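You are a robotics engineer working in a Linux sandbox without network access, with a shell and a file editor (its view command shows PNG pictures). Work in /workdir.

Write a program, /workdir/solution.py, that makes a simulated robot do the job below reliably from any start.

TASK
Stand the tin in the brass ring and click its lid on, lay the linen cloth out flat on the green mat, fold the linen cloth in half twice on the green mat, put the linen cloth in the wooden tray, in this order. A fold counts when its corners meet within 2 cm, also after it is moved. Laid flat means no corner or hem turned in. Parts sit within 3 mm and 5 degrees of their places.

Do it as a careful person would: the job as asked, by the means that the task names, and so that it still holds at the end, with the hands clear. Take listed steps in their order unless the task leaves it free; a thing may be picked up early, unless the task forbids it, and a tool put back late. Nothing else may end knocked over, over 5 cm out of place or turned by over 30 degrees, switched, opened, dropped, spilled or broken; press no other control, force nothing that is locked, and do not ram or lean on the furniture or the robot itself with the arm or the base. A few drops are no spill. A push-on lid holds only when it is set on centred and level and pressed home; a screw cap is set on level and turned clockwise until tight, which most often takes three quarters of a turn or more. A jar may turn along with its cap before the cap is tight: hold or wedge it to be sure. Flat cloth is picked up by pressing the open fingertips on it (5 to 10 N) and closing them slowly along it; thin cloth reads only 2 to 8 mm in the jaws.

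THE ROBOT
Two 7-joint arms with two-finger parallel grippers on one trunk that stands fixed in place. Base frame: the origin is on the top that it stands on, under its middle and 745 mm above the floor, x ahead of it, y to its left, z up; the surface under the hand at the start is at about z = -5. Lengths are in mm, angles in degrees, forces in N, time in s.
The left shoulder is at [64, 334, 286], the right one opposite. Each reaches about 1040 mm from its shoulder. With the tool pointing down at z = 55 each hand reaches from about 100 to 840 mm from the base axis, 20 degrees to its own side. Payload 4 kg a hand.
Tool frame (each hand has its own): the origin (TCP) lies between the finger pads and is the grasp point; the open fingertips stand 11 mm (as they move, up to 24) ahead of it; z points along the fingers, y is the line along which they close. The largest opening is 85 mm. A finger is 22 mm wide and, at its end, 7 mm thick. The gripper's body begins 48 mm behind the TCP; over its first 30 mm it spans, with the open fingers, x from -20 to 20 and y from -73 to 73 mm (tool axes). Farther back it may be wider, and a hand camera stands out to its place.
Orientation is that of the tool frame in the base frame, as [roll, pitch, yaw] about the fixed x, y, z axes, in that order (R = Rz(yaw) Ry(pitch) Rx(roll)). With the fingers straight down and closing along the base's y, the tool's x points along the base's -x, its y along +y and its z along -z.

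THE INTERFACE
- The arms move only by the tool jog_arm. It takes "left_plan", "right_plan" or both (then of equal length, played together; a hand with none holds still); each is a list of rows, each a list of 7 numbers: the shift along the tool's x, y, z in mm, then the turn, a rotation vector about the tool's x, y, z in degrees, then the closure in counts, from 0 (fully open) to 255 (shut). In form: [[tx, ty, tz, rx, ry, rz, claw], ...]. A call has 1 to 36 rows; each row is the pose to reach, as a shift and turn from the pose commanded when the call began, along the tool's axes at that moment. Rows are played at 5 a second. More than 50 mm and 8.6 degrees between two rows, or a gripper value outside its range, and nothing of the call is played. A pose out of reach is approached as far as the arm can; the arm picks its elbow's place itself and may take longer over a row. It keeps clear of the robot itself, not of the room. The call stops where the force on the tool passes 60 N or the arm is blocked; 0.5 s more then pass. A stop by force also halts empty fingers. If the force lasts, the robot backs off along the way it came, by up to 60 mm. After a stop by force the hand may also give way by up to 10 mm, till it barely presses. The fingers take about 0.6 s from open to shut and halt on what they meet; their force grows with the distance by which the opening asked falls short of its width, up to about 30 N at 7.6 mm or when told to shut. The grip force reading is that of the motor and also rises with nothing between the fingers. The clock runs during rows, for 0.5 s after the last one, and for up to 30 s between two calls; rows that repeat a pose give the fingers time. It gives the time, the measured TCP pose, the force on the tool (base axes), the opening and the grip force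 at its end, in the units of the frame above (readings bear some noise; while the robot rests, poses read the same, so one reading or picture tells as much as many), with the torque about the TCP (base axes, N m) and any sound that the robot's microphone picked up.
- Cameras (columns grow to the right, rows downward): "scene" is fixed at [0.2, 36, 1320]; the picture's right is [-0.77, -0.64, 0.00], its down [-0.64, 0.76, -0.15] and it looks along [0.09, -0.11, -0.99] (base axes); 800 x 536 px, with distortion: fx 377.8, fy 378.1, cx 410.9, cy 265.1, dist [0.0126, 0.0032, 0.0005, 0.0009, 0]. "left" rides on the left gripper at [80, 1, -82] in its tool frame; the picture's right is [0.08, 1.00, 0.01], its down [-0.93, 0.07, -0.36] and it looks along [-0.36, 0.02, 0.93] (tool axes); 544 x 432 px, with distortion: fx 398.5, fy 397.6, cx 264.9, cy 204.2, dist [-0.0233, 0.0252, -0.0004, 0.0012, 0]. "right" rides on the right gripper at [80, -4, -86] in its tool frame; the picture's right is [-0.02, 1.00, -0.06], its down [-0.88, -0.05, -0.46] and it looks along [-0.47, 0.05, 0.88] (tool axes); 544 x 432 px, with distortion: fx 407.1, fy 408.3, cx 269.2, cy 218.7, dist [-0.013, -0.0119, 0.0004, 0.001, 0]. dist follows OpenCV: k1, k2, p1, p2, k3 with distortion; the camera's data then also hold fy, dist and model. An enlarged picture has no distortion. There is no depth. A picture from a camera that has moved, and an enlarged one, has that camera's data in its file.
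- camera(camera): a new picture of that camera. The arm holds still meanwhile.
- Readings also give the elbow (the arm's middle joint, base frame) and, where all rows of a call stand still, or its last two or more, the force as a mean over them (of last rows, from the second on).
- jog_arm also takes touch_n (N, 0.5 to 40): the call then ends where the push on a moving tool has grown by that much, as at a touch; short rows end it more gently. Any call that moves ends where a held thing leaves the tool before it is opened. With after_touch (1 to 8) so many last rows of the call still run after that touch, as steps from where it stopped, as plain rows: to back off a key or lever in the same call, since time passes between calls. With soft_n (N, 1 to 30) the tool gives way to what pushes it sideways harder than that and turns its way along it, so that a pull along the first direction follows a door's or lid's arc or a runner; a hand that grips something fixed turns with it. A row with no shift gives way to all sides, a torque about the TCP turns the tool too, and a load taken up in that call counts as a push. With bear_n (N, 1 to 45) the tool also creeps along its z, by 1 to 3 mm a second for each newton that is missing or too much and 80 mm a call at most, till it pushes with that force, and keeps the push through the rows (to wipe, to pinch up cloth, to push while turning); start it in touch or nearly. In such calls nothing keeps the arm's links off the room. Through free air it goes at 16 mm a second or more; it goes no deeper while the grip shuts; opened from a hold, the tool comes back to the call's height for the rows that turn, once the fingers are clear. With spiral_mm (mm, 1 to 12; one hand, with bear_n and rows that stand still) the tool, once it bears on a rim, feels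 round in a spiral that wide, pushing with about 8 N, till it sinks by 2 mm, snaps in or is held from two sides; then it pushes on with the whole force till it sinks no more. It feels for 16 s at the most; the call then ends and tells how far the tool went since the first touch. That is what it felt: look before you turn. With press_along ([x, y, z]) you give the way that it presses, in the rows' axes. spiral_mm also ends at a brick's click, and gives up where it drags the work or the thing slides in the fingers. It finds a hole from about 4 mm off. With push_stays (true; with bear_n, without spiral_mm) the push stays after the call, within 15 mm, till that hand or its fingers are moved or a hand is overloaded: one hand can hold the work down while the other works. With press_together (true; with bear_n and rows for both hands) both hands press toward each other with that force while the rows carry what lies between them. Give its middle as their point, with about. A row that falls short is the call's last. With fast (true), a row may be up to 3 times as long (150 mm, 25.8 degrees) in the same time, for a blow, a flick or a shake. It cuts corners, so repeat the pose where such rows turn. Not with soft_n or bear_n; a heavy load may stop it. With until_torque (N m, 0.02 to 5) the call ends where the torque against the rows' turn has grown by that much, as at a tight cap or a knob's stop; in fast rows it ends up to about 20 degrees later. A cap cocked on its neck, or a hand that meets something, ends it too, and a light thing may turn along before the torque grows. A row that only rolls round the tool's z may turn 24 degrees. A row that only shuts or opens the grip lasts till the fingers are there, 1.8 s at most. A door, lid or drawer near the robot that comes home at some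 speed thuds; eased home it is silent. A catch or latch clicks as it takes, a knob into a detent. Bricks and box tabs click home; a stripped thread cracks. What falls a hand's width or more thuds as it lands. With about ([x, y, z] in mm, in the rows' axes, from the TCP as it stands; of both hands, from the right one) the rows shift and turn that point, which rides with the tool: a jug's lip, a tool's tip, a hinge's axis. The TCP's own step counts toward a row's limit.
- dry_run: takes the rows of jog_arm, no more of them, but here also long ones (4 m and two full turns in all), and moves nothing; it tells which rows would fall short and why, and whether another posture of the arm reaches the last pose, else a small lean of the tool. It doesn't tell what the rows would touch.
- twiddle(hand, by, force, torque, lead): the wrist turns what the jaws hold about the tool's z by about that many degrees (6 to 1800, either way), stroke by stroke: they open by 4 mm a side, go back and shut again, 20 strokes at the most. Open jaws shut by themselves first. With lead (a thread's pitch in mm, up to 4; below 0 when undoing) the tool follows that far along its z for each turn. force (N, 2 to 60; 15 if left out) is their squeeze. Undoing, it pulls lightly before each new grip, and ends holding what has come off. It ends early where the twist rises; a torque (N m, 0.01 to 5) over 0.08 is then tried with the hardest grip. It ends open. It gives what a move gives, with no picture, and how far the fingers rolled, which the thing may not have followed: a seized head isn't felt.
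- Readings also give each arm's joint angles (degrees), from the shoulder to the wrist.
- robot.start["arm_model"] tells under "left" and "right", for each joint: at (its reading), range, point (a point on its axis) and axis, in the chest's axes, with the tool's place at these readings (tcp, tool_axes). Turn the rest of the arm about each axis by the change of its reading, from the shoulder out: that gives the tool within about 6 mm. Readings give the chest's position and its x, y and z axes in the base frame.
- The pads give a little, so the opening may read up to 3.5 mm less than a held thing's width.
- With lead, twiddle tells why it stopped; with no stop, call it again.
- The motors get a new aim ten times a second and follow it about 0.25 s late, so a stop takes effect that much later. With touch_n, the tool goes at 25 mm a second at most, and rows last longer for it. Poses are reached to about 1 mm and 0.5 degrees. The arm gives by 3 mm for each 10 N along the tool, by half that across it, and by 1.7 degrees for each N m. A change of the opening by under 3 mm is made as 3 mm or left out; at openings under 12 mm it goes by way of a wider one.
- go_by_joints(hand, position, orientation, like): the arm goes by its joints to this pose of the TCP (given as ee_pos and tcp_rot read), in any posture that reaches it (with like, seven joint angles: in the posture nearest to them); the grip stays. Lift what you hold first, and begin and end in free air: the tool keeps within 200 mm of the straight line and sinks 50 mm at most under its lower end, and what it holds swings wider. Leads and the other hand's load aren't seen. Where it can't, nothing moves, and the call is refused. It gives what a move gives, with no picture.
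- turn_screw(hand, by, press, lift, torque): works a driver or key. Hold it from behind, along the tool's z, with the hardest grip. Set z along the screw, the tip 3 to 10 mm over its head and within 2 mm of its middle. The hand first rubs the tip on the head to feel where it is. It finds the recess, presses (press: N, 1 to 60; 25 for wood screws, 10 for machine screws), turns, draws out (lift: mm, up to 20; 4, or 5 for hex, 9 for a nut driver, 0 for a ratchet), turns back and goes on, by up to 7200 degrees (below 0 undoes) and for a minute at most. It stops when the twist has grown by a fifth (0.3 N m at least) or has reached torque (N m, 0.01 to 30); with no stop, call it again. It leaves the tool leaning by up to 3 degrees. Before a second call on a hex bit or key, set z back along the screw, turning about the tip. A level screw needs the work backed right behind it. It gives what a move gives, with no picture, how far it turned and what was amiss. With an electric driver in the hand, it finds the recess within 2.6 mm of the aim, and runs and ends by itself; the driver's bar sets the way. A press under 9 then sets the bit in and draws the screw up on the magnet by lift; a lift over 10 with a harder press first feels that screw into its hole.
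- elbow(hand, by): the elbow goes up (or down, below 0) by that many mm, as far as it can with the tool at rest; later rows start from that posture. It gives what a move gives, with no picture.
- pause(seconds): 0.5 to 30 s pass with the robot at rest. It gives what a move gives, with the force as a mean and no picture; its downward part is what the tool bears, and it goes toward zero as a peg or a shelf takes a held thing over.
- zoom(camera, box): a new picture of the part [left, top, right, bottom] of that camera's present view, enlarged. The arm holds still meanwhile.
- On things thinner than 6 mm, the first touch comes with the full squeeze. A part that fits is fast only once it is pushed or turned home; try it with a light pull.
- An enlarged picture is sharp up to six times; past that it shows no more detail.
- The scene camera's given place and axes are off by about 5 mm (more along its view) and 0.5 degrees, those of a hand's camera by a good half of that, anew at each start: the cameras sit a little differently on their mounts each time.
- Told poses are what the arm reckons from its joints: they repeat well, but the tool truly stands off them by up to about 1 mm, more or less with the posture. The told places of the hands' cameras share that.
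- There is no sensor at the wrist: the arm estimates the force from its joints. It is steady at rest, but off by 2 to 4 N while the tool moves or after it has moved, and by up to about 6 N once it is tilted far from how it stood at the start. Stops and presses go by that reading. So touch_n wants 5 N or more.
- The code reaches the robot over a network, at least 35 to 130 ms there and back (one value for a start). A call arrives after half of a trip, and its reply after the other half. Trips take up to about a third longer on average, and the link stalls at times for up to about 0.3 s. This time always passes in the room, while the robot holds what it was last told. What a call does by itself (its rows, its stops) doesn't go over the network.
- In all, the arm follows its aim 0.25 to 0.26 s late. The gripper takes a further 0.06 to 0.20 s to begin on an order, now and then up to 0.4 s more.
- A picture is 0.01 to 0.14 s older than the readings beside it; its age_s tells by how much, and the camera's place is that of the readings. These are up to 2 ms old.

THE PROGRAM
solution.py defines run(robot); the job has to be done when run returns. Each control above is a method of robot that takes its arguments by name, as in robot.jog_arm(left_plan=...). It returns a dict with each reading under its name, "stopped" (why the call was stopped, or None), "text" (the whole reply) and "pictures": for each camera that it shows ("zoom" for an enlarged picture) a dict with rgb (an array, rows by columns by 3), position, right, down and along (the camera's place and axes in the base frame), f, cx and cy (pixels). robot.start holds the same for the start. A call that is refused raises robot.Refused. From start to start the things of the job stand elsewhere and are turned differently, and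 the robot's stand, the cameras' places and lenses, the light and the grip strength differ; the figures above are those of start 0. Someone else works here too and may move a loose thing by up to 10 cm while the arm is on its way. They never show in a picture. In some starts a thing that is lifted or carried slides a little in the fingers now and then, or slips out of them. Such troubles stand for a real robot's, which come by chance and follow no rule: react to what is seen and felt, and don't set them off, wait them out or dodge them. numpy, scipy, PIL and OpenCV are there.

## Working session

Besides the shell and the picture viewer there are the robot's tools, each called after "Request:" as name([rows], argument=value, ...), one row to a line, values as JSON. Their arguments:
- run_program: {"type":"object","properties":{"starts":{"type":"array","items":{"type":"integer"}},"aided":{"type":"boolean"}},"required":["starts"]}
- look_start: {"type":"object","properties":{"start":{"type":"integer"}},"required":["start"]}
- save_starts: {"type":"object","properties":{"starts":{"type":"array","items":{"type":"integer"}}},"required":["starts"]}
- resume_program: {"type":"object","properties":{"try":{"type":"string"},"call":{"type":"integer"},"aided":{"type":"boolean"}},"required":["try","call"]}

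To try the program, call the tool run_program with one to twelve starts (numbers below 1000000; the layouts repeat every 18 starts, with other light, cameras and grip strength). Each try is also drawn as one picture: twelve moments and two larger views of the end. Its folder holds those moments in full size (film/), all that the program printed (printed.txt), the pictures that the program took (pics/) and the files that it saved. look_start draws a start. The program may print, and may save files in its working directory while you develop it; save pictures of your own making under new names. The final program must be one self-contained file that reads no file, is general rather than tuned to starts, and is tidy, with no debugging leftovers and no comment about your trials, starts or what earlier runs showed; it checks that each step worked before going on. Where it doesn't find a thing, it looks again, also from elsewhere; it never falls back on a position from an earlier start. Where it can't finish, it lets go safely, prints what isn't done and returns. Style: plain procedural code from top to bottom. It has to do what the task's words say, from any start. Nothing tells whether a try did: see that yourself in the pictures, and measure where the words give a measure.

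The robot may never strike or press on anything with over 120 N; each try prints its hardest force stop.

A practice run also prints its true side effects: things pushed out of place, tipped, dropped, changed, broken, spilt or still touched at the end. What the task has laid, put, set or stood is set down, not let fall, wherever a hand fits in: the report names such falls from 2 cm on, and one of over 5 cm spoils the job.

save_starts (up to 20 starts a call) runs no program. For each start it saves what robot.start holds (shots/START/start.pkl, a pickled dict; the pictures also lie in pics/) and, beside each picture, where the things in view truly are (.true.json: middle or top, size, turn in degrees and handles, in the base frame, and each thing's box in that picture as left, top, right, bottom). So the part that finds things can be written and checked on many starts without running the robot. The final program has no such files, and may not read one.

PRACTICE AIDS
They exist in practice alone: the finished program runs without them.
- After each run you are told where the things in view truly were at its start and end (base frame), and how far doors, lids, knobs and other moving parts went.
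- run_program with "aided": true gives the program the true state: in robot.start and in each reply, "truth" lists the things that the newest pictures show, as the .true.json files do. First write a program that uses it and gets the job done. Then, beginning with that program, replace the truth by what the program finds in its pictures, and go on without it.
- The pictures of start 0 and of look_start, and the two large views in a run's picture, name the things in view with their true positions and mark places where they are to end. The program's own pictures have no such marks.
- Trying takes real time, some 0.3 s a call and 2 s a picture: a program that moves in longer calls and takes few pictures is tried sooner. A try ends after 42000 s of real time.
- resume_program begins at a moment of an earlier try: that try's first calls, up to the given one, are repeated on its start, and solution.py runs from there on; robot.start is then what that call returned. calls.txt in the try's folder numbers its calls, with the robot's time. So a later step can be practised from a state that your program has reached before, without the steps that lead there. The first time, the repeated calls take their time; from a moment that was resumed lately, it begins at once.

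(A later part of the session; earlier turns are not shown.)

```bash
cd /workdir && cat src/f_fold.py
```

```text
# ---------------------------------------------------------------- folding the cloth and putting it away

OVERHANG = 22  # how far an end of the cloth is put over the table's edge, to be taken there by its faces
INSET = 21  # how far from the corners of that end the hands take it
FOUR_LAYERS = 2.2  # the jaws read more than this on the cloth folded twice


def finger_pose(xy, height, yaw, opening, tilt, splay):
    """The pose with the front fingertip at xy. Tilt points the fingers to the rear, splay points them to the tray."""
    q = np.array([0, 0, 0, yaw, 0, 0, claw(opening)], float)
    pads = Rotation.from_euler('ZX', [yaw, tilt], degrees=True)
    axes = (pads * Rotation.from_euler('Y', splay, degrees=True)).as_matrix() @ np.diag([-1., 1., -1.])
    turned, q[4:6] = yaw_and_lean(axes)
    q[3] += wrap(turned - yaw)
    q[:3] = (lifted(xy, S['z0'] + height) + pads.apply([0, opening / 2, 11 * np.sin(np.radians(splay))])
             - axes[:, 2] * tip_ahead(opening))
    return q


def near_enough(hand, *poses):
    return all((joints := posture(hand, q)) is not None and joints[3] > 19 and joints[5] < 111 for q in poses)


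def play_rows(rows):
    if play({hand: [row[hand] for row in rows] for hand in HANDS}):
        raise Mishap('a move with the cloth was stopped')


def ends_of(corners):
    """The rear and the front corners, the left one first in each pair."""
    order = corners[np.argsort(corners @ S['v'])]
    return [two[np.argsort(-two @ S['u'])] for two in (order[:2], order[2:])]


def folded_ends(cloth, square):
    """The ends of the folded cloth. Layers that do not cover each other show in the size of its outline."""
    if cloth is None:
        raise Mishap('the folded cloth was not found')
    corners, wavy, blunt = four_sides(cloth)
    rear, front = ends_of(corners)
    sizes = side_lengths(corners) if square else np.array([length(left - right) for left, right in (rear, front)])
    excess = sizes - S['side'] / 2
    log('NOTE', 'excess', excess.round(), 'wavy %.0f blunt %.0f' % (wavy, blunt.max()), 'gap', log_gap(square))
    if excess.min() < -11 or excess.max() > 13 or wavy > 10 or blunt.max() > 10:
        raise Mishap('the folded cloth\'s corners do not meet')
    return rear, front


def overhanging_end(cloth):
    """The ends of the folded cloth on the mat, and how far it reaches beyond the table where each hand will take it."""
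    rear, front = folded_ends(cloth, square=False)
    places = [spot(corner @ S['u'] - SIDE[hand] * INSET, S['table edge'] + OVERHANG) for hand, corner in zip(HANDS, front)]
    overhangs = np.array([OVERHANG + hem_beyond(cloth['picture'], xy, S['v'], 22) for xy in places])
    log('overhangs', dict(zip(HANDS, overhangs)))
    return rear, front, np.where(front @ S['v'] > S['front'] - 9, overhangs, 0)


def scoop_poses(hand, along, overhang, tilt, splay):
    """The poses by which the front finger gets under an overhanging end, those that shut the jaws, and where they do."""
    def at(out, height, opening=wide_open(tilt)):
        return finger_pose(spot(along, S['table edge'] + out), height, heading(S['u']), opening, tilt, splay)

    cos, sin = way(tilt)
    deep = min(wide_open(tilt) * sin - 7, 32)
    if tilt < 38:  # the rear finger is on the cloth and has to stand still, so the front one comes in as the jaws close
        travel = min((13 + deep * sin / cos) * cos ** 2, overhang + 6)
        closed = travel / cos
    else:
        travel, closed = overhang + 6, 0
    under, gap = overhang + 10 - travel, wide_open(tilt) - closed
    pin = np.interp(tilt, [15, 30, 55], [overhang - 30, overhang - 26, 4])
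    level = np.interp(tilt, [30, 55], [4 + 11 * abs(way(splay)[1]), 0])
    pinning = max(under - pin, 0) / cos
    around = ([at(overhang + 12 - 60 * cos, 110), at(overhang + 11, 25)]
              + [at(under + travel * (1 - t), t * closed * sin - deep, gap + closed * (1 - t)) for t in np.linspace(0, 1, 5)]
              + [at(under, level - pinning * sin, gap)])
    shutting = [at(pin + min(w, pinning) * cos, level - min(w, pinning) * sin, w)
                for w in (*np.linspace(gap, 29, 6), 25, 21, 17, 13, 0, 0)]
    return around, shutting, pin


def wide_open(tilt):
    return 85 if tilt < 45 else 70


def edge_tilt(hand, along, overhang, splay):
    """The flattest tilt with which the hand can work at the table's edge."""
    for tilt in range(60, 7, -1):
        around, shutting, _ = scoop_poses(hand, along, overhang, tilt, splay)
        if near_enough(hand, *around, *shutting):
            break
    return tilt


def take_at_edge(front, overhangs, splays):
    """Take all layers of the overhanging end near its two corners.

    Returns for each hand where it holds the cloth, its tilt, and the length of the flap that reaches into its jaws.
    """
    places = {hand: corner @ S['u'] - SIDE[hand] * INSET for hand, corner in zip(HANDS, front)}
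    overhangs = dict(zip(HANDS, overhangs))
    tilts = {hand: edge_tilt(hand, places[hand], overhangs[hand], splays[hand]) for hand in HANDS}
    plans = {hand: scoop_poses(hand, places[hand], overhangs[hand], tilts[hand], splays[hand]) for hand in HANDS}
    around, shutting = ([dict(zip(HANDS, both)) for both in zip(plans['left'][k], plans['right'][k])] for k in (0, 1))
    log('tilts', tilts, splays)
    jump('right', around[0]['right'])
    jump('left', changed(around[0]['left'], around[0]['left'][:2] + S['u'] * 30))
    if play(in_step(around, 15, 7)):
        raise Mishap('the way round the table\'s edge was blocked')
    log_hand('under'); log_peek('right'); log_peek('left')
    play_rows(shutting)
    log_hand('taken'); log_peek('right'); log_peek('left')
    check_held()
    return ({hand: spot(places[hand], S['table edge'] + plans[hand][2]) for hand in HANDS}, tilts,
            {hand: overhangs[hand] - plans[hand][2] for hand in HANDS})


def toward_right_foot(along):
    """How much (-1 to 1) the right hand's work at the table's edge should give way along the mat for its reach."""
    off = FOOT['right'] - spot(along, 0)
    return np.clip(off @ S['u'] / 120, -1, 1) * np.interp(-off @ S['v'], [560, 615], [0, 1])


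def fold_once(corners):
    """Lift the cloth by the middles of two opposite hems and lay it across the mat, one end over the table's edge."""
    middles = (corners + np.roll(corners, -1, 0)) / 2
    left, right = middles[np.argmax(middles @ S['u']) - np.array([0, 2])]
    axis, span = heading(left - right), length(left - right) - 26
    middle = (left + right) / 2 + way(axis + 90) * 2.3  # the half that comes to lie underneath loses a little in the fold
    axis, across, turns = heading(S['u']) + wrap(axis - heading(S['u'])), heading(S['u']) - 90, (0, 180)
    goals = {hand: q for hand, turn in zip(HANDS, turns)
             for q in pinch_poses(hand, middle + SIDE[hand] * way(axis) * span / 2, axis) if abs(q[3] - axis - turn) < 1}
    if len(goals) < 2:
        raise Mishap('the middles of the hems are out of reach')
    pinch(goals)
    half = S['side'] / 2
    rest = spot(S['work'] - 84 + 55 * toward_right_foot(S['work'] - 35), S['table edge'] + OVERHANG - half + 1)
    air = rest + S['u'] * 215 + S['v'] * 25

    def at(xy, angle, height):
        return pair(xy, angle, span - 2, height, turns)

    carry([at(middle, axis, 30), at(middle, axis, half + 15)], 25)
    check_held()
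    carry([at(middle + (air - middle) * t, axis + (across - axis) * t, half + 15) for t in np.linspace(0, 1, 9)], 25)
    carry([at(rest + (air - rest) * t, across, height) for t, height in ((.86, half - 25), (.23, 25), (.12, 8), (0, 6))], 18)
    check_held()
    log_hand('laid')
    let_go(across)
    log('FOLD1')
    return overhanging_end(look_at_cloth(rest + S['u'] * 65 + S['v'] * 15, 500))


def fold_again(rear, front, overhangs):
    """Take both layers of the overhanging end by its corners and lay it on the other end."""
    half, square, give = S['side'] / 2, heading(S['u']), min(toward_right_foot(front[1] @ S['u']), 0)
    splays = {'left': 14 - 16 * give, 'right': 10 * give}
    if np.abs(overhangs - OVERHANG).max() > 10:
        raise Mishap('the end of the cloth does not lie at the table\'s edge')
    held, tilts, flaps = take_at_edge(front, overhangs, splays)
    turn = wrap(heading(front.mean(0) - rear.mean(0)) + 90 - square)
    leftward, forward = way(square + turn), way(square + turn - 90)
    hems = {hand: corner - leftward * SIDE[hand] * INSET for hand, corner in zip(HANDS, rear)}
    goal = {hand: hems[hand] + leftward * 4 + forward * (flaps[hand] + 12) for hand in HANDS}

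    def one(hand, t, height, opening, last_tilt):
        return finger_pose(held[hand] + (goal[hand] - held[hand]) * t, height, square + turn * t, opening,
                           np.interp(t, [0, .6], [tilts[hand], last_tilt]), splays[hand])

    last = {hand: next((tilt for tilt in range(0, 24, 2) if usable(hand, one(hand, 1, 9, 34, tilt))), 24) for hand in HANDS}

    def at(t, height, opening=0):
        return {hand: one(hand, t, height, opening, last[hand]) for hand in HANDS}

    carry([at(.03, 30), at(.2, .55 * half), at(.42, .8 * half), at(.6, .8 * half), at(.92, 45)], 16)
    log_tag('over')
    for hand in HANDS:  # what the other end has come forward by was drawn into the jaws, and so counts twice
        shift = hem_beyond(snap(hand), hems[hand], -forward, 24)
        goal[hand] = goal[hand] - forward * (shift + min(shift + 4, 0))
        log('NOTE shift', shift); log_cloth(None)
    carry([at(.97, 30), at(1, 20), at(1, 9)], 16)
    log_hand('over'); log_peek('right'); log_peek('left')
    check_held()
    play({hand: [at(1, 9, w)[hand] for w in (13, 20, 27, 34, 34)] for hand in HANDS})
    lift_off()
    log('FOLD2', last)
    return folded_ends(look_at_cloth(rear.mean(0) + S['v'] * half / 2, 380), square=True)


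def push(path):
    """Push with the left hand's open jaws as a fence on the mat, along a path of (xy, heading)."""
    def fence(xy, angle, back=0, height=0):
        return hold_pose('left', xy - way(angle) * (7 + back), height, angle, 85)

    park('right')
    set_down({'left': fence(*path[0], 21)})
    level = pose('left')[2] - fence(*path[0], 21)[2] - 2
    if move('left', fence(*path[0], 21, level), *(fence(*point, 0, level) for point in path), step=9):
        raise Mishap('the folded cloth could not be pushed')
    log_hand('pushed %.1f' % level, 'left'); log_peek('left')
    move('left', fence(*path[-1], 0, level + 5), fence(*path[-1], 14, level + 7), fence(*path[-1], 16, 50), step=15)


def push_to_edge(rear, front):
    """Push the folded cloth by its closed side through a quarter turn, until its open side overhangs the table.

    Returns the corners at the mat's edge and how far the cloth overhangs at each.
    """
    middle, width = (rear + front).mean(0) / 2, np.mean([length(left - right) for left, right in (rear, front)])
    first, last = heading(S['u']) + wrap(heading(front[1] - rear[1]) + 90 - heading(S['u'])), heading(S['u']) - 90
    pivot, line = middle + way(first - 90) * 105, S['table edge'] + OVERHANG + 1 - width
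    path = [(pivot + way(angle + 90) * 125 - way(angle) * width / 2, angle) for angle in np.linspace(first, last, 25)]
    for _ in range(3):
        goal = spot(path[-1][0] @ S['u'], line)
        push(path + [(goal, last)])
        rear, front, overhangs = overhanging_end(look_at_cloth(goal + S['v'] * 75 - S['u'] * 15, 380))
        if overhangs.max() > OVERHANG + 14:
            break
        if overhangs.min() > OVERHANG - 5:
            return front, overhangs
        line = rear.mean(0) @ S['v'] - S['front'] + OVERHANG + 4 - overhangs.mean()
        path = [(spot((rear + front).mean(0) / 2 @ S['u'], (rear @ S['v']).min() - S['front']), last)]
    raise Mishap('the folded cloth does not lie at the table\'s edge')


def put_in_tray(front, overhangs):
    """Take the folded cloth by its open side, all four corners in one hand, and draw it in over the tray's rear rim."""
    half, square = S['side'] / 2, heading(S['u'])
    bay, angle, size = S['bay']
    angle = square + wrap(angle - square)
    ahead, rim = way(angle - 90), -size[1] / 2 - TRAY_WALL
    lines = {hand: bay + way(angle) * SIDE[hand] * (length(front[0] - front[1]) / 2 - INSET) for hand in HANDS}
    splays, last = {'right': min(16 * toward_right_foot(front[1] @ S['u']), 0)}, {'left': 25, 'right': 0}
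    for hand in ('right', 'left'):
        splays.setdefault(hand, abs(splays['right']) + 14)
        while splays[hand] < 60 and not near_enough(hand, *(
                finger_pose(lines[hand] + ahead * out, height, angle, 0, last[hand], splays[hand])
                for out, height in ((rim - 25, half + 35), (half / 2 + 5, 45)))):
            splays[hand] += 1
    held, tilts, flaps = take_at_edge(front, overhangs, splays)
    if opening('left') < FOUR_LAYERS:
        raise Mishap('not all corners came into the jaws')

    def lifting(t, height):
        return {hand: finger_pose(held[hand] - (S['v'] * 70 + S['u'] * 90 * t) * t, height - flaps[hand], square, 0,
                                  tilts[hand] * (1 - t) + last[hand] * t, splays[hand]) for hand in HANDS}

    def laying(out, height, bent=0, opening=0):
        return {hand: finger_pose(lines[hand] + ahead * (out + opening - bent * flaps[hand]), height - (1 - bent) * flaps[hand],
                                  angle, opening, last[hand], splays[hand]) for hand in HANDS}

    carry([lifting(.15, 55), lifting(.55, half - 10), lifting(1, half + 35)], 18)
    check_held()
    log_hand('hung'); log_peek('scene')
    carry([laying(rim - 22, half + 40)], 20)
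    carry([laying(rim - 22, half + 12), laying(rim + 15, half), laying(half / 2 - 30, 45, 1), laying(half / 2, 25, 1),
           laying(half / 2, TRAY_FLOOR + 6, 1)], 16)
    log_hand('in tray'); log_peek('left')
    check_held()
    play({hand: [laying(half / 2, TRAY_FLOOR + up, 1, w)[hand] for up, w in ((6, 13), (6, 22), (6, 22), (12, 22), (40, 22))]
          for hand in HANDS})
    play(in_step([{hand: changed(hand, pose(hand)[:2] + S['u'] * 45 - S['v'] * 30, rise=90) for hand in HANDS}], 25, 7))
    park('left')
    log('TRAY'); log_tag('bay')
    cloth = find_cloth_in_bay(look_at(bay, 360))
    log_cloth(cloth)
    folded_ends(cloth, square=True)
    if cloth['hidden'].mean() > .2:
        raise Mishap('the cloth lies on the tray\'s rim')


def fold_flat(corners):
    front, overhangs = push_to_edge(*fold_again(*fold_once(corners)))
    survey_tray('lid on the tin')
    put_in_tray(front, overhangs)


def fold_and_put_away():
    for _ in range(8):
        try:
            return fold_flat(lay_flat())
        except Mishap as mishap:
            log('MISHAP', mishap)
            put_down()
    raise GiveUp('the cloth could not be folded and put away neatly')
```

```bash
cd /workdir && cat src/d_clothsee.py
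```

```text
# ---------------------------------------------------------------- seeing the cloth

def circle(middle, radius, z):
    return lifted(np.asarray(middle) + radius * way(np.arange(0, 360, 20)), z)


def open_mat(view):
    """The cells of a plan view in which nothing but the mat or the cloth can show."""
    z0, picture = S['z0'], view['picture']
    free = covered(view, [spot(along, out) for along in (S['end'], S['far end']) for out in (0, S['back'] - S['front'])])
    tray = corners_of(*S['tray'])
    hiding = [[lifted(tray, z0), lifted(tray, z0 + TRAY_RIM + 2)],
              [circle([0, 0], 58, z0), circle([-60, 0], 58, z0), circle([10, 0], 62, z0 + 90), circle([-30, 0], 40, 350)]]
    hiding += [[circle(foot, 76, z0), circle(foot, 62, 330)] for foot in FOOT.values()]
    for body in hiding:
        free &= ~covered(view, shadow(picture, np.vstack(body), z0))
    return grown(free & view['seen'], -4)


def find_stripes(picture, middle):
    """Points on the cloth's blue stripes, wherever it lies, or None."""
    view = plan_view(picture, middle, 400, S['z0'] + 12)
    blue = blur(view['colour'][..., 2] - view['colour'][..., 0], 1)
    light = view['colour'][..., 2]
    thin = cv2.morphologyEx(blue, cv2.MORPH_TOPHAT, cv2.getStructuringElement(cv2.MORPH_ELLIPSE, (13, 13)))
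    dark = cv2.morphologyEx(view['colour'][..., 0], cv2.MORPH_BLACKHAT, np.ones((13, 13)))
    stripes = grown(view['seen'], -8) & (thin > .04) & (dark > .04) & (light > np.median(light[view['seen']]) + .05)
    stripes &= cv2.morphologyEx(light, cv2.MORPH_BLACKHAT, np.ones((13, 13))) < 2 * thin
    density = blur(stripes, 35)
    if density.max() < .02:
        return None
    labels = ndimage.label(grown(stripes & (blur(stripes, 5) > .12), 22))[0]
    return view['grid'][stripes & (labels == np.argmax(np.bincount(labels[stripes])[1:]) + 1)]


def mat_view(picture, earlier=None):
    """A plan view of the place of work. A further picture only fills in what the earlier view did not show."""
    view = plan_view(picture, spot(S['work'], -175), 400, S['z0'] + 2)
    view['free'] = open_mat(view)
    if earlier is not None:
        cast = np.median((earlier['colour'] - view['colour'])[earlier['free'] & view['free']], axis=0)
        view['colour'] = np.where(earlier['free'][..., None], earlier['colour'], view['colour'] + cast)
        view.update(picture=earlier['picture'], seen=view['seen'] | earlier['seen'], free=view['free'] | earlier['free'])
    return view


def find_cloth(view):
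    """The cloth's shape where it lies on the open mat, or None."""
    free = view['free']
    green = blur(view['colour'] @ GREEN, .6)
    top = np.percentile(green[free], 90)
    values, cut = np.clip(green[free], top - .45, top), top - .12
    for _ in range(8):
        if not (values < cut).any():
            return None
        cut = (np.median(values[values < cut]) + np.median(values[values >= cut])) / 2
    pale = grown(grown(free & (green < cut), -2), 2)
    core = largest(grown(pale, -7))
    if core.sum() < 3000:
        return None
    mask = ndimage.binary_fill_holes(largest(pale & grown(core, 30)))
    red = view['colour'][..., 0]
    if np.median(red[mask & ~grown(mask, -9)]) - np.median(red[free & grown(mask, 9) & ~mask]) < .2:
        return None
    edge = outline(view, mask)
    blue = blur(view['colour'][..., 2] - view['colour'][..., 0], 1.2)
    slope = (cv2.Sobel(blue, cv2.CV_32F, 1, 0) + 1j * cv2.Sobel(blue, cv2.CV_32F, 0, 1)) * grown(mask, -4)
    cloth = dict(view, mask=mask, edge=edge, hidden=~grown(free, -3)[cells(view, edge)],
                 middle=view['grid'][mask].mean(0), stripes=-slope ** 2)
    stripes = (blur(cloth['stripes'].real, 10) + 1j * blur(cloth['stripes'].imag, 10))[cells(view, edge)]
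    along = (np.roll(edge, -10, 0) - np.roll(edge, 10, 0)) @ [1, 1j]
    cloth['with the weave'] = np.exp(-(wrap(np.degrees(np.angle(along) - np.angle(stripes) / 2), 90) / 12) ** 2 / 2)
    cloth['tips'] = find_tips(cloth)
    return cloth


def find_cloth_in_bay(picture):
    """The cloth's outline against the wood of the tray's large bay, or None."""
    middle, angle, size = S['bay']
    view = plan_view(picture, middle, 170, S['z0'] + TRAY_FLOOR + 3)
    bay, blue = covered(view, corners_of(middle, angle, size + 4)) & view['seen'], view['colour'][..., 2]
    wood, linen = np.percentile(blue[bay], [12, 60])
    if linen - wood < .4:
        return None
    edge = outline(view, grown(grown(bay & (blue > .35 * wood + .65 * linen), -2), 2))
    return dict(view, edge=edge, hidden=~grown(bay, -2)[cells(view, edge)])


def fit_line(points):
    """A line through points: its middle, its direction and the points' mean distance from it."""
    middle = points.mean(0)
    _, spread, axes = np.linalg.svd(points - middle, full_matrices=False)
    return middle, axes[0] * np.sign(axes[0] @ (points[-1] - points[0]) + 1e-9), spread[1] / np.sqrt(len(points))


def crossing(first, second):
    return first[0] + first[1] * cross(second[0] - first[0], second[1]) / (cross(first[1], second[1]) + 1e-9)


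def find_tips(cloth):
    """The points of the outline, each with a measure of how much it looks like one of the cloth's own corners."""
    edge, count = cloth['edge'], len(cloth['edge'])

    def bend(near, far):
        before, after = np.roll(edge, near, 0) - np.roll(edge, far, 0), np.roll(edge, -far, 0) - np.roll(edge, -near, 0)
        return np.degrees(np.arctan2(cross(before, after), (before * after).sum(1)))

    tips = []
    for i in np.flatnonzero((bend(0, 9) == ndimage.maximum_filter1d(bend(0, 9), 25, mode='wrap')) & (bend(3, 16) > 35)):
        if cloth['hidden'][(i + np.arange(-8, 9)) % count].any():
            continue
        sides = [fit_line(edge[(i + sign * np.arange(4, 34)) % count]) for sign in (1, -1)]
        angle = max((heading(sides[1][1]) - heading(sides[0][1]) + 60) % 360 - 60, 0)
        inner = edge[i] + way(heading(sides[0][1]) + angle / 2) * 12
        stripes = cloth['stripes'][covered(cloth, circle(inner, 30, 0)[:, :2])]
        order = abs(stripes.sum()) / (np.abs(stripes).sum() + 1e-9)
        skew = max(abs(wrap(heading(side[1]) - np.degrees(np.angle(stripes.sum())) / 2, 90)) for side in sides)
        blunt = length(crossing(*sides) - edge[i])
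        faults = [(angle - 90) / 18, skew / 14, max(side[2] for side in sides) / 1.3, max(blunt - 2, 0) / 2.5, (1 - order) / .35]
        tips.append(dict(index=i, at=edge[i], corner=float(np.exp(-np.square(faults).sum() / 2))))
    return tips


def four_sides(cloth):
    """The quadrangle that fits the outline: its corners, and how far the outline strays from its sides and each corner."""
    edge = cloth['edge']
    angle = cv2.minAreaRect(np.float32(edge))[2]
    ends = [np.argmax(edge @ way(angle + 45 + 90 * k)) for k in range(4)]
    runs = [edge[(a + np.arange(max((b - a) % len(edge), 20))) % len(edge)][6:-6] for a, b in zip(ends, np.roll(ends, -1))]
    lines = [fit_line(run) for run in runs]
    corners = np.array([crossing(lines[k - 1], lines[k]) for k in range(4)])
    wavy = max(np.abs(cross(run - line[0], line[1])).max() for run, line in zip(runs, lines))
    blunt = ((corners - edge[ends]) * way(angle + 45 + 90 * np.arange(4))).sum(1)
    return corners, wavy, blunt


def side_lengths(corners):
    return np.linalg.norm(np.roll(corners, -1, 0) - corners, axis=1)


def hem_beyond(picture, point, outward, reach):
    """How far beyond a point the cloth ends, going by the step in the blue light, in which its stripes hardly show."""
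    along, out = np.arange(-12, 13.)[:, None, None], np.arange(-reach, reach, .5)
    colour, seen = sample(picture, point + along * way(heading(outward) + 90) + out[:, None] * outward, S['z0'] + 2)
    return out[(ndimage.gaussian_filter1d(colour[..., 2], 3, axis=1, order=1) * seen).sum(0).argmin()]


def look_at_cloth(aim, height):
    """The cloth on the mat as seen from above, or None. If a part of it is out of view, look there too."""
    park('left')
    log_tag('cloth')
    cloth = None
    for _ in range(3):
        cloth = find_cloth(mat_view(look_at(aim, height), cloth))
        if cloth is None:
            break
        unseen = ~grown(cloth['seen'], -9)[cells(cloth, cloth['edge'])]
        if not unseen.any():
            break
        aim = aim + unit(cloth['edge'][unseen].mean(0) - aim) * 80
    log_cloth(cloth)
    return cloth
```

```bash
cd /workdir && cat src/c_tin.py
```

```text
# ---------------------------------------------------------------- getting to know the table

def survey_mat():
    """Find the mat with the scene camera and feel for its height."""
    park('left')
    for aside in (0, 25, -25):
        picture = S['robot'].camera(camera='scene')['pictures']['scene']
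        found = find_mat(picture, .6) or find_mat(picture, .8) or find_mat(picture, .4)
        if found:
            break
        jump('right', np.array([*FOOT['right'] + way(aside) * 460, 300, 180 + aside, 0, 0, 0]))
    else:
        raise GiveUp('the green mat was not found')
    angle, points = found
    S['v'] = way(wrap(angle + 90, 180))
    S['u'] = way(heading(S['v']) + 90)
    S['back'], S['front'] = np.percentile(points @ S['v'], [.3, 99.7])
    S['end'], S['far end'] = np.percentile(points @ S['u'], [.3, 99.7])
    bare = spot(S['end'] + 300, -200)
    q = tip_pose(bare, 0, middle_yaw('right', bare), 0)
    jump('right', changed(q, height=150))
    move('right', changed(q, rise=40), changed(q, rise=22), step=25)
    if not touch_down('right', q, beyond=25):
        raise GiveUp('the mat was not felt')
    S['z0'] = pose('right')[2] - tip_ahead(0)
    log('mat', heading(S['u']), S['front'], S['end'], S['z0'])


def search(name, guesses):
    """Look for a round thing at the places given, and then all over the table's reachable part."""
    elsewhere = [spot(S['end'] + along, out) for along in (-50, 250, -250) for out in (-130, -380)]
    for xy in list(guesses) + elsewhere:
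        found = find_round(name, look_at(xy, 420))
        if found is not None:
            return found[0]
    raise GiveUp('the %s was not found' % name)


def locate(name, guess):
    """The middle and the radius of a round thing, measured from close above it."""
    for _ in range(4):
        found = find_round(name, look_at(guess, 230))
        if found is not None and length(found[0] - guess) < 15:
            log('  at', name, *found); log_truth('wax tin', 'tin lid')
            return found
        guess = search(name, [guess]) if found is None else found[0]
    raise GiveUp('the %s could not be made out' % name)


def calibrate_camera():
    """Find how the right hand's camera sits on its bracket from views of the ring and the lid from several sides."""
    for _ in range(3):
        ring = search('ring', [])
        sights = []
        for height, turn, aside in ((520, 0, 80), (230, 0, 60), (230, -90, 0), (230, -180, 60), (420, -180, 80)):
            shot = look_at(ring + S['u'] * aside, height, turn)
            sights += [(shot, k, found[0]) for k, name in enumerate(('ring', 'lid'))
                       if (found := find_round(name, shot)) is not None]
        z = S['z0'] + ROUND['ring'][0]
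        start = [np.median([xy for _, k, xy in sights if k == n] or [ring], axis=0) for n in (0, 1)]
        sights = [(shot, k, xy) for shot, k, xy in sights if length(xy - start[k]) < 25]

        def misfit(x):
            places = x[6:].reshape(2, 3)
            off = [(project(with_mount_error(shot, x[:6]), places[k]) - project(shot, lifted(xy, z)))
                   * (shot['position'][2] - z) / shot['f'] / .5 for shot, k, xy in sights]
            return np.concatenate([*off, x[:3] / 3, x[3:6] / .3, (places[:, 2] - z) / 2])

        fit = least_squares(misfit, np.r_[np.zeros(6), lifted(start, z).ravel()], loss='soft_l1')
        fit = least_squares(misfit, fit.x, loss='cauchy', f_scale=2)
        log('calibration', len(sights), fit.x[:6].round(2).tolist(), fit.x[6:], fit.fun[:-8] / 2)
        if len(sights) >= 5 and np.percentile(np.abs(fit.fun), 90) < 4:
            S['mount error'] = fit.x[:6]
            break
    S['ring'] = ring


def survey_tray(mark):
    """Measure the tray and its large bay, going by the round thing that marks the ring's place."""
    for height, turn in ((420, 0), (460, -30), (380, -90), (420, 30), (500, 0)):
        shot = look_at(S['ring'] + S['u'] * 105, height, turn)
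        ring = find_round(mark, shot)
        tray = None if ring is None else find_tray(shot, ring[0])
        if tray is not None:
            middle, angle, size = tray
            small_bay = 2 * (size[0] / 2 - way(angle) @ (middle - ring[0])) - TRAY_WALL
            S['ring'], S['tray'] = ring[0], tray
            S['bay'] = middle + way(angle) * small_bay / 2, angle, size - [small_bay, 0] - 2 * TRAY_WALL
            log('bay', *S['bay'], truth('wooden tray', 'top'))
            return
        S['ring'] = search(mark, [S['ring']])
    raise GiveUp('the tray was not found')


def survey_edges():
    """Measure the mat's front edge and its end with the hand camera."""
    tray_end = (corners_of(*S['tray']) @ S['u']).max()
    edge, end = spot(tray_end + 200, 0), spot(S['end'], -450)
    edge, S['v'] = find_mat_edge(look_at(edge - S['v'] * 120, 480), edge, S['v'])
    S['u'] = way(heading(S['v']) + 90)
    end = find_mat_edge(look_at(end + S['v'] * 90, 480), end, -S['u'])[0]
    S['front'], S['end'] = edge @ S['v'], end @ S['u']
    log('mat', heading(S['u']), S['front'], S['end'], S['z0'])


def feel_table_edge():
    """Feel with the left hand how far the table reaches beyond the mat."""
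    q = hold_pose('left', spot(S['work'], 62), -12, heading(S['u']) + 90)
    jump('left', changed(q, height=135))
    move('left', q)
    felt = move('left', changed(q, q[:2] - S['v'] * 70), step=2, touch_n=5)
    edge = tip_place(pose('left')) @ S['v'] - 11
    move('left', q, changed(q, height=135))
    if not felt:
        raise GiveUp('the table\'s edge was not felt')
    log('NOTE edge %.0f' % (edge - S['front']))
    if edge < S['front'] + 5:
        S['front'] = edge - 11
    S['table edge'] = edge - S['front']


# ---------------------------------------------------------------- the tin and its lid

def tray_walls():
    """Points along the tray's walls and its divider."""
    points = []
    for box in (corners_of(*S['tray']), corners_of(*S['bay'])):
        points += [np.linspace(a, b, 60) for a, b in zip(box, np.roll(box, 1, 0))]
    return np.concatenate(points)


def plan_transfer(xy, radius, obstacles):
    """Poses to take a round thing and to hold it level over the ring, with room for the fingers at both."""
    gap = 2 * radius + 16
    options = []
    for tilt in range(-24, 25, 2):
        for end_yaw in S['tray'][1] + 180 * np.arange(-2, 3):
            ends = [tip_pose(S['ring'], height, end_yaw, 2 * radius, way(end_yaw) * tilt) for height in (15, 130)]
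            if not all(in_reach('right', q) and posture('right', q)[3] > 28 for q in ends):
                continue
            for turn in range(-90, 91, 10):
                yaw = end_yaw + turn
                if not all(in_reach('right', tip_pose(xy, height, yaw, gap, way(yaw) * tilt)) for height in (0, 130)):
                    continue
                off = np.abs((obstacles - xy) @ way(np.array([yaw, yaw + 90])).T) - [11, gap / 2 + 12]
                room = off.max(1).min()
                options.append((abs(tilt) + abs(turn) / 10 + 3 * max(6 - room, 0) + abs(end_yaw - 180) / 60,
                                yaw, end_yaw, tilt))
    if not options:
        raise GiveUp('the ring is out of reach')
    return (gap, *min(options)[1:])


def press(force, **options):
    q = pose('right')
    play({'right': [q] * 8}, bear_n=force, press_along=(tool_axes(q).T @ [0, 0, -1]).tolist(), **options)


def pick_round(name, xy, radius, plan, grip_height, floor):
    """Grip a round thing so high above its foot; where `floor` is None, feel for what it stands on."""
    gap, yaw, _, tilt = plan
    down = tip_pose(xy, floor or 0, yaw, gap, way(yaw) * tilt)
    jump('right', changed(down, rise=115, opening=85))
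    move('right', changed(down, rise=55, opening=85))
    still = find_round(name, snap())
    if still is None or length(still[0] - xy) > 7:
        log('moved', still)
        return False
    if move('right', changed(down, rise=42), changed(down, rise=13), step=5, touch_n=12):
        return False
    if floor is None:
        touch_down('right', down)
        floor = pose('right')[2] - down[2]
    grip = tip_pose(xy, floor + grip_height, yaw, 2 * radius, way(yaw) * tilt)
    play({'right': [changed(grip, opening=w) for w in (gap, gap, 2 * radius + 6, 2 * radius, 2 * radius - 12)]})
    log_hand('gripped %.1f' % floor, 'right')
    return abs(opening('right') - 2 * radius) < 7


def seat_round(radius, plan, grip_height, seat):
    """Carry the held thing to the ring and set it down there. True if it went down to its seat."""
    _, _, yaw, tilt = plan
    home = changed(tip_pose(S['ring'], seat + grip_height, yaw, 2 * radius, way(yaw) * tilt), opening=2 * radius - 12)
    over = changed(home, rise=max(TRAY_RIM + 8 - seat, 16))
    up = changed('right', rise=over[2] - pose('right')[2])
    if move('right', up, up, over, over, changed(home, rise=16), step=20):
        return False
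    touch_down('right', home)
    log_hand('touched %.1f' % (pose('right')[2] - home[2]), 'right')
    if pose('right')[2] - home[2] > 4 and abs(opening('right') - 2 * radius) < 7:
        press(8, spiral_mm=7)
        log_hand('seated %.1f' % (pose('right')[2] - home[2]), 'right')
        S['ring'] = S['ring'] + (pose('right') - home)[:2]
    return pose('right')[2] - home[2] < 4 and abs(opening('right') - 2 * radius) < 7


def take_to_ring(name, xy, radius, obstacles, grip_height, seat):
    """Take a round thing to its seat in the ring. One that is there already is lifted and seated anew."""
    plan = plan_transfer(xy, radius, obstacles)
    log('take', name, *plan)
    floor = seat if length(xy - S['ring']) < 20 else None
    seated = pick_round(name, xy, radius, plan, grip_height, floor) and seat_round(radius, plan, grip_height, seat)
    if S['claw']['right'] > claw(plan[0]) + 1:
        play({'right': [changed('right', opening=w) for w in (2 * radius + 4, plan[0], plan[0])]})
    return seated


def stand_tin_in_ring():
    xy, radius = locate('tin', search('tin', [S['tray'][0]]))
    for attempt in range(8):
        if length(xy - S['ring']) > 60:
            if attempt:
                survey_tray('ring')
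            S['ring'] = locate('ring', S['ring'])[0]
        lid = search('lid', [S['tray'][0]])
        obstacles = np.vstack([tray_walls(), lid + way(np.arange(0, 360, 10)) * (radius + 2)])
        seated = take_to_ring('tin', xy, radius, obstacles, 15, TRAY_FLOOR)
        xy = locate('tin', S['ring'] if seated else xy)[0]
        if seated and length(xy - S['ring']) < 7:
            return
    raise GiveUp('the tin would not go into the ring')


def locate_lid(guess):
    """The lid as (name, middle, radius); the name tells whether it lies on the tin."""
    xy = search('lid', [guess])
    name = 'lid on the tin' if length(xy - S['ring']) < 20 else 'lid'
    return (name, *locate(name, xy))


def press_lid_home(xy, radius, seat):
    """Press on the lid's middle with the shut fingertips, harder and harder. True once it clicks."""
    _, _, yaw, tilt = plan_transfer(xy, radius, tray_walls())
    top = tip_pose(xy, seat + 11, yaw, 0, way(yaw) * tilt)
    jump('right', changed(top, rise=80))
    move('right', changed(top, rise=18))
    touch_down('right', top)
    for force in (15, 30, 45):
        press(force)
        log_hand('pressed %.1f' % (pose('right')[2] - top[2]), 'right')
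        if 'snap' in S['heard']:
            return True
    return False


def click_lid_on():
    S['heard'] = ''
    name, xy, radius = locate_lid(S['tray'][0])
    seat = TRAY_FLOOR + .79 * radius
    for attempt in range(8):
        if attempt and length(xy - S['ring']) > 60 and length(locate('tin', S['ring'])[0] - S['ring']) > 7:
            survey_tray('tin')
        seated = take_to_ring(name, xy, radius, tray_walls(), 1.5, seat)
        name, xy, _ = locate_lid(S['ring'])
        if seated and name == 'lid on the tin' and press_lid_home(xy, radius, seat):
            return
    raise GiveUp('the lid would not click on')
```

```bash
cd /workdir && cat src/b_vision.py; cat dev/x21.py dev/x23.py dev/b.sh dev/guard.py
```

```text
# ---------------------------------------------------------------- pictures

def reframed(picture, origin, axes):
    """The picture with its camera's place and axes carried out of the frame given."""
    turned = {key: axes @ picture[key] for key in ('right', 'down', 'along')}
    return dict(picture, position=origin + axes @ picture['position'], **turned)


def with_mount_error(shot, error):
    """A hand camera's picture, with the camera shifted and turned on its bracket."""
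    axes = tool_axes(shot['pose'])
    turn = Rotation.from_rotvec(axes @ error[3:], degrees=True).as_matrix()
    return reframed(shot, shot['position'] + axes @ error[:3] - turn @ shot['position'], turn)


def snap(hand='right'):
    """A new picture from a hand's camera."""
    reply = S['robot'].camera(camera=hand)
    shot = with_mount_error(dict(reply['pictures'][hand], pose=pose(hand)), S['mount error'] * (hand == 'right'))
    log_shot(shot, reply)
    return shot


def view_pose(xy, height, yaw):
    """A pose of the right hand whose camera looks at xy from about straight above, or None."""
    mount = S['mount']
    ray = unit(mount['along'] - .12 * mount['down'])
    q = np.array([0, 0, 0, yaw, 0, 0, 0.])
    aim = tool_axes(q) @ ray
    upright = -unit(aim[:2]) * np.degrees(np.arccos(-aim[2]))
    for slant in (0, 4, -4, 8, -8, 12, -12, 16, -16, 20, -20, 25, -25, 30):
        q[4:6] = upright + unit(xy - FOOT['right']) * slant
        aim = tool_axes(q) @ ray
        q[:3] = lifted(xy, S['z0']) + aim * height / aim[2] - tool_axes(q) @ mount['position']
        if in_reach('right', q):
            return q
    return None


def look_at(xy, height, turn=0):
    """Take the right hand's camera over xy, its picture's top toward the mat's front, and take a picture."""
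    for extra in (0, -20, 20, -45, 45, -90):
        q = view_pose(xy, height, heading(-S['v']) % 360 + turn + extra)
        if q is not None:
            if length((pose('right') - q)[:6]) > 3 or S['claw']['right']:
                jump('right', q)
            return snap()
    raise GiveUp('the camera cannot be taken to where it has to look')


def project(picture, points):
    d = np.asarray(points, float) - picture['position']
    depth = np.maximum(d @ picture['along'], 1)
    x, y = d @ picture['right'] / depth, d @ picture['down'] / depth
    if picture.get('dist') is not None:
        k1, k2, p1, p2, k3 = picture['dist']
        r = np.minimum(x * x + y * y, 3)
        grown = 1 + k1 * r + k2 * r * r + k3 * r ** 3
        x, y = x * grown + 2 * p1 * x * y + p2 * (r + 2 * x * x), y * grown + p1 * (r + 2 * y * y) + 2 * p2 * x * y
    return np.stack([picture['cx'] + picture['f'] * x, picture['cy'] + picture.get('fy', picture['f']) * y], -1)


def sample(picture, xy, z):
    """The logarithm of the colours at a 2D array of points on a level plane, and which of them are in view."""
    pixels = np.float32(project(picture, lifted(xy, z)))
    seen = ((pixels > 1) & (pixels < np.array(picture['rgb'].shape[1::-1]) - 2)).all(-1)
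    rgb = cv2.remap(np.float32(picture['rgb']), pixels, None, cv2.INTER_LINEAR, borderMode=cv2.BORDER_REPLICATE)
    return np.log(rgb + 8), seen


def shadow(picture, points, z):
    """Where points appear on the level plane z."""
    eye, points = np.asarray(picture['position']), np.asarray(points, float)
    return (eye + (points - eye) * ((eye[2] - z) / np.maximum(eye[2] - points[..., 2], 20))[..., None])[..., :2]


def covered(view, points):
    """The cells of a plan view inside the convex hull of these points."""
    cells = np.clip((np.asarray(points) - view['grid'][0, 0]) / view['step'], -9000, 9000)
    mask = np.zeros(view['seen'].shape, np.uint8)
    return cv2.fillConvexPoly(mask, cv2.convexHull(np.int32(np.round(cells))), 1) > 0


def cells(view, points):
    ij = np.int32(np.round((np.asarray(points) - view['grid'][0, 0]) / view['step']))
    ij = np.clip(ij, 0, len(view['grid']) - 1)
    return ij[..., 1], ij[..., 0]


def plan_view(picture, middle, half, z, step=1):
    """The picture redrawn as seen from straight above, with its own hand's fingers counted as not seen."""
    ticks = np.arange(-half, half + 1, step, dtype=float)
    grid = np.stack(np.meshgrid(ticks, ticks), -1) + middle
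    colour, seen = sample(picture, grid, z)
    view = dict(picture=picture, grid=grid, step=step, z=z, colour=blur(colour, .8), seen=seen)
    if 'pose' in picture:
        q = picture['pose']
        for side in (-1, 1):
            finger = np.array([[x, side * y, d] for x in (-15, 15) for y in (39, 66) for d in (-50, 14)])
            view['seen'] &= ~covered(view, shadow(picture, q[:3] + finger @ tool_axes(q).T, z))
    return view


def blur(image, sigma):
    return cv2.GaussianBlur(np.float32(image), (0, 0), sigma)


def grown(mask, by):
    """The mask widened by so many cells, or narrowed if that is below zero."""
    if by < 0:
        return ~grown(~mask, -by)
    return cv2.distanceTransform(np.uint8(~mask), cv2.DIST_L2, 5) <= by


def largest(mask):
    count, labels, stats, _ = cv2.connectedComponentsWithStats(np.uint8(mask))
    return labels == 1 + np.argmax(stats[1:, cv2.CC_STAT_AREA]) if count > 1 else mask


def outline(view, mask):
    """The outline of a mask, anticlockwise, with a point at every step."""
    points = max(cv2.findContours(np.uint8(mask), cv2.RETR_EXTERNAL, cv2.CHAIN_APPROX_NONE)[0], key=len)[:, 0]
    if cv2.contourArea(points, True) < 0:
        points = points[::-1]
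    points = ndimage.gaussian_filter1d(np.float64(points), 1.2, axis=0, mode='wrap')
    points = np.vstack([points, points[:1]])
    run = np.r_[0, np.cumsum(np.linalg.norm(np.diff(points, axis=0), axis=1))]
    even = np.stack([np.interp(np.arange(run[-1]), run, points[:, k]) for k in (0, 1)], -1)
    return view['grid'][0, 0] + even * view['step']


def fit_rectangle(points, angles, slack):
    """The rectangle whose sides run through most outline points: (middle, angle, size, share of points on it)."""
    middle, best = (points.min(0) + points.max(0)) / 2, None
    for angle in angles:
        sides, share = [], 0
        for normal in way(angle + np.array([0, 180, 90, 270])):
            reach = (points - middle) @ normal
            votes = ndimage.gaussian_filter1d(np.float64(np.bincount(np.int32(reach[reach > 10] + .5))), slack,
                                              mode='constant')
            sides.append(np.argmax(votes))
            share += votes.max() * 2.5 * slack / len(points)
        if best is None or share > best[3]:
            shift = way(angle) * (sides[0] - sides[1]) / 2 + way(angle + 90) * (sides[2] - sides[3]) / 2
            best = middle + shift, angle, np.array([sides[0] + sides[1], sides[2] + sides[3]], float), share
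    return best


def corners_of(middle, angle, size):
    halves = np.array([[1, 1], [-1, 1], [-1, -1], [1, -1]]) * size / 2
    return middle + halves @ way(np.array([angle, angle + 90]))


# ---------------------------------------------------------------- the mat, the tray and the round things

GREEN = np.float32([-.65, 1, -.35])

MAT_SIZE = np.array([960, 680])
TRAY_FLOOR, TRAY_RIM, TRAY_WALL = 6, 24, 6.5

# For each round thing: the usual height of its top over the mat and the mix of colours in which it stands out.
ROUND = {'ring': (18, [-1, 2, 0]), 'tin': (36, [0, 1, 0]), 'lid': (18, [1, -1.7, .7]), 'lid on the tin': (40, [1, -1.7, .7])}


def find_round(name, picture):
    """Where a round thing appears at its usual height: (xy, radius), or None."""
    height, mix = ROUND[name]
    z = S['z0'] + height
    middle = shadow(picture, picture['position'] + picture['along'] * 100, z)
    view = plan_view(picture, middle, int(min(.9 * (picture['position'][2] - z), 380)), z, 1.5)
    image = view['colour'] @ np.float32(mix)

    def around(radius):
        return np.array([np.roll(image, -np.int32(np.round(d[::-1] * radius / 1.5)), (0, 1))
                         for d in way(np.arange(0, 360, 22.5))])

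    best = 0
    inside = grown(view['seen'], -20)
    for radius in (27, 29.5, 32, 34.5) if name == 'ring' else (24.5, 27, 29.5):
        if name == 'ring':
            steps = around(radius) - np.maximum(around(radius - 6), around(radius + 6))
        else:
            steps = (np.minimum(around(radius - 5), around(radius - 9) + .2)
                     - np.maximum(around(radius + 5), around(radius + 13)))
        score = np.sort(steps, 0)[2:7].mean(0) * inside
        if score.max() > best:
            best, xy, found = score.max(), view['grid'][np.unravel_index(score.argmax(), score.shape)], radius
    log('    round', name, round(float(best), 2))
    return fit_circle(name, picture, xy, found) if best > .18 else None


def fit_circle(name, picture, xy, radius):
    """Fit the ring's bright top, the tin's rim or the circle that is printed on the lid."""
    rays = way(np.arange(0, 360, 5.))
    share, sigma, order = {'ring': (1, 25, 2), 'tin': (1, 7, 1)}.get(name, (.85, 7, 2))
    radius *= share
    for span in (4, .8):
        radii = radius + np.arange(-18, 18, .1)
        colour, _ = sample(picture, xy + rays[:, None] * radii[:, None], S['z0'] + ROUND[name][0])
        profile = colour @ ROUND['ring'][1] if name == 'ring' else colour[..., 1]
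        answer = -ndimage.gaussian_filter1d(profile - profile.mean(), sigma, axis=1, order=order, truncate=5)
        answer = np.sqrt(np.maximum(answer, 0))
        ticks = np.linspace(-span, span, 17)
        trials = np.stack(np.meshgrid(ticks, ticks, ticks), -1).reshape(-1, 3)
        columns = np.int32(180.5 + 10 * (trials[:, :2] @ rays.T + trials[:, 2:]))
        best = trials[answer[np.arange(len(rays)), columns].sum(1).argmax()]
        xy, radius = xy + best[:2], radius + best[2]
    return xy, radius / share


def find_mat(picture, share):
    """The direction of the green mat's long sides and the points of the mat that are in view, or None."""
    view = plan_view(picture, np.array([150., -50.]), 900, S['z0'], 3)
    green = view['colour'][..., 1] - view['colour'][..., 0]
    near = view['seen'] & (np.linalg.norm(view['grid'] - [150, -50], axis=-1) < 200)
    mat, rest = np.percentile(green[near], 60), np.percentile(green[view['seen']], 45)
    glaring = view['colour'][..., 0] > np.log(252)
    mask = grown(grown(view['seen'] & ~glaring & (green > rest + share * (mat - rest)), -4), 4)
    mask &= largest(grown(mask, 12))
    if mat - rest < .08 or mask.sum() * view['step'] ** 2 < 150000:
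        return None
    angle = fit_rectangle(outline(view, grown(grown(mask, 20), -20)), np.arange(0, 90, .5), 4)[1]
    points = view['grid'][mask]
    angle = max(angle, angle + 90, key=lambda a: np.std(points @ way(a)))
    size = np.ptp(np.percentile(points @ way(np.array([angle, angle + 90])).T, [.3, 99.7], axis=0), axis=0)
    return (angle, points) if np.abs(size / MAT_SIZE - .98).max() < .07 else None


def find_mat_edge(picture, point, outward):
    """The exact line of one of the mat's edges near a guess: a point on it and its outward direction."""
    along, out = np.arange(-260, 261, 4.)[:, None, None], np.arange(-45, 46.)
    best = -1
    for angle in heading(outward) + np.arange(-2, 2.1, .25):
        colour, seen = sample(picture, point + along * way(angle + 90) + out[:, None] * way(angle), S['z0'])
        drop = -ndimage.gaussian_filter1d(colour[..., 1] - colour[..., 0], 1.5, axis=1, order=1)
        drop = (np.clip(drop, -.1, .1) * seen).sum(0)
        if drop.max() > best:
            best, line = drop.max(), (point + out[drop.argmax()] * way(angle), way(angle))
    return line


def find_tray(picture, ring):
    """The rectangle of the tray's rim: the patch of wood in which the ring stands."""
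    view = plan_view(picture, ring, 340, S['z0'] + TRAY_RIM)
    tint = view['colour'] @ np.float32([[1, 0], [-1, 1], [0, -1]])
    away = np.linalg.norm(view['grid'] - ring, axis=-1)
    wood = np.median(tint[(away > 40) & (away < 60)], axis=0)
    mask = view['seen'] & (np.linalg.norm((tint - wood) * [1, .6], axis=-1) < .16)
    mask |= view['seen'] & (tint[..., 0] > wood[0])
    mask = largest(grown(grown(ndimage.binary_fill_holes(grown(mask, 2) | (away < 38)), -52), 50))
    if mask.sum() < 30000:
        return None
    middle, angle, size, share = fit_rectangle(outline(view, mask), np.arange(0, 90, .5), 1.5)
    if size[0] < size[1]:
        angle, size = angle + 90, size[::-1]
    if way(angle) @ (middle - ring) < 0:
        angle += 180
    log('    tray', middle.round(), angle, size, round(share, 2), round(size[0] / 2 - way(angle) @ (middle - ring)))
    ring_to_end = size[0] / 2 - way(angle) @ (middle - ring)
    return (middle, angle, size) if 30 < ring_to_end < 56 and 1.2 < size[0] / size[1] < 1.42 else None


def tc(): return np.array(truth('linen cloth')['own_corners'])
def close_up(k):
    xy = tc()[k, :2]; park('left'); shot = look_at(xy + unit(tc().mean(0)[:2] - xy) * 15, 200); log_cloth(None)
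    px = project(shot, circle(xy + unit(tc().mean(0)[:2] - xy) * 15, 50, S['z0'])); lo = np.maximum(px.min(0), 0); hi = px.max(0)
    S['robot'].zoom(camera='right', box=[int(lo[0]), int(lo[1]), int(hi[0]), int(hi[1])])
def stroke(k, hold_press, stroke_press, wide, back=20, far=48):
    P = tc()[:, :2]; middle = P.mean(0); outward = unit(P[k] - middle)
    s, h = HANDS if outward @ S['u'] > 0 else HANDS[::-1]
    for end, hold in product(pinch_poses(s, P[k] + outward * (far - back), heading(outward) + 90, 0), pinch_poses(h, middle - outward * 60, heading(outward) + 90, wide)):
        goals = {s: changed(end, end[:2] - outward * far), h: hold}
        if usable(s, goals[s]) and arms_apart(goals['left'], goals['right']): break
    log('STROKE', k, hold_press, stroke_press, wide)
    set_down(goals); log_hand('down')
    play({h: [changed(h, rise=-hold_press)] * 3, s: [changed(s, rise=-stroke_press)] * 3}); log_hand('pressed')
    for _ in range(3):
        q = changed(s, rise=-S['pressed'][s])
        play({s: [changed(q, q[:2] + outward * d) for d in np.linspace(0, far / 3, 5)]}); log_hand('moved'); log_peek(s)
    lift_off(); log_peek(s)
def run(robot):
    resume(robot, STATE); log_peek('right')
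    close_up(3)
    stroke(2, 2.5, .5, 42, 60)
    stroke(2, 6, 1.5, 42, 60)
    stroke(3, 6, .7, 42)
    close_up(3)
def tc(): return np.array(truth('linen cloth')['own_corners'])
def close_up(k):
    xy = tc()[k, :2]; park('left'); shot = look_at(xy + unit(tc().mean(0)[:2] - xy) * 15, 200); log_cloth(None)
    px = project(shot, circle(xy + unit(tc().mean(0)[:2] - xy) * 15, 50, S['z0'])); lo = np.maximum(px.min(0), 0); hi = px.max(0)
    S['robot'].zoom(camera='right', box=[int(lo[0]), int(lo[1]), int(hi[0]), int(hi[1])])
def strip(k, hold_press, stroke_press, wide, back=20, far=48):
    P = tc()[:, :2]; middle = P.mean(0); outward = unit(P[k] - middle)
    s, h = HANDS if outward @ S['u'] > 0 else HANDS[::-1]
    for end, hold in product(pinch_poses(s, P[k] - outward * back, heading(outward) + 90, 0), pinch_poses(h, middle + outward * 20, heading(outward), wide)):
        goals = {s: end, h: hold}
        if arms_apart(goals['left'], goals['right']): break
    log('STRIP', k, hold_press, stroke_press, wide)
    set_down(goals); log_hand('down')
    play({h: [changed(h, rise=-hold_press)] * 3, s: [changed(s, rise=-stroke_press)] * 3}); log_hand('pressed'); log_peek(s)
    for _ in range(4):
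        q = changed(h, rise=-S['pressed'][h])
        play({h: [changed(q, q[:2] - outward * d) for d in np.linspace(0, far / 4, 5)]}); log_hand('moved'); log_peek(s)
    lift_off(); log_peek(s)
def run(robot):
    resume(robot, STATE); log_peek('right')
    strip(3, 6, .3, 42, 15, 80)
    close_up(3)
    close_up(1)
    strip(1, 6, 0, 42, 40, 70)
    close_up(1)
    look_at_cloth(spot(S['work'], -200), 570)
#!/bin/sh
# usage: b.sh xN state args
cd /workdir; (cat src/*.py; echo "STATE='/workdir/runs/$2.pkl'; ARGS=($3,)"; cat dev/$1.py dev/guard.py) > solution.py
_run = run
def run(robot):
    import traceback
    try: _run(robot)
    except Exception: log('CRASH', traceback.format_exc()[-900:])
    log_hand('END')
```

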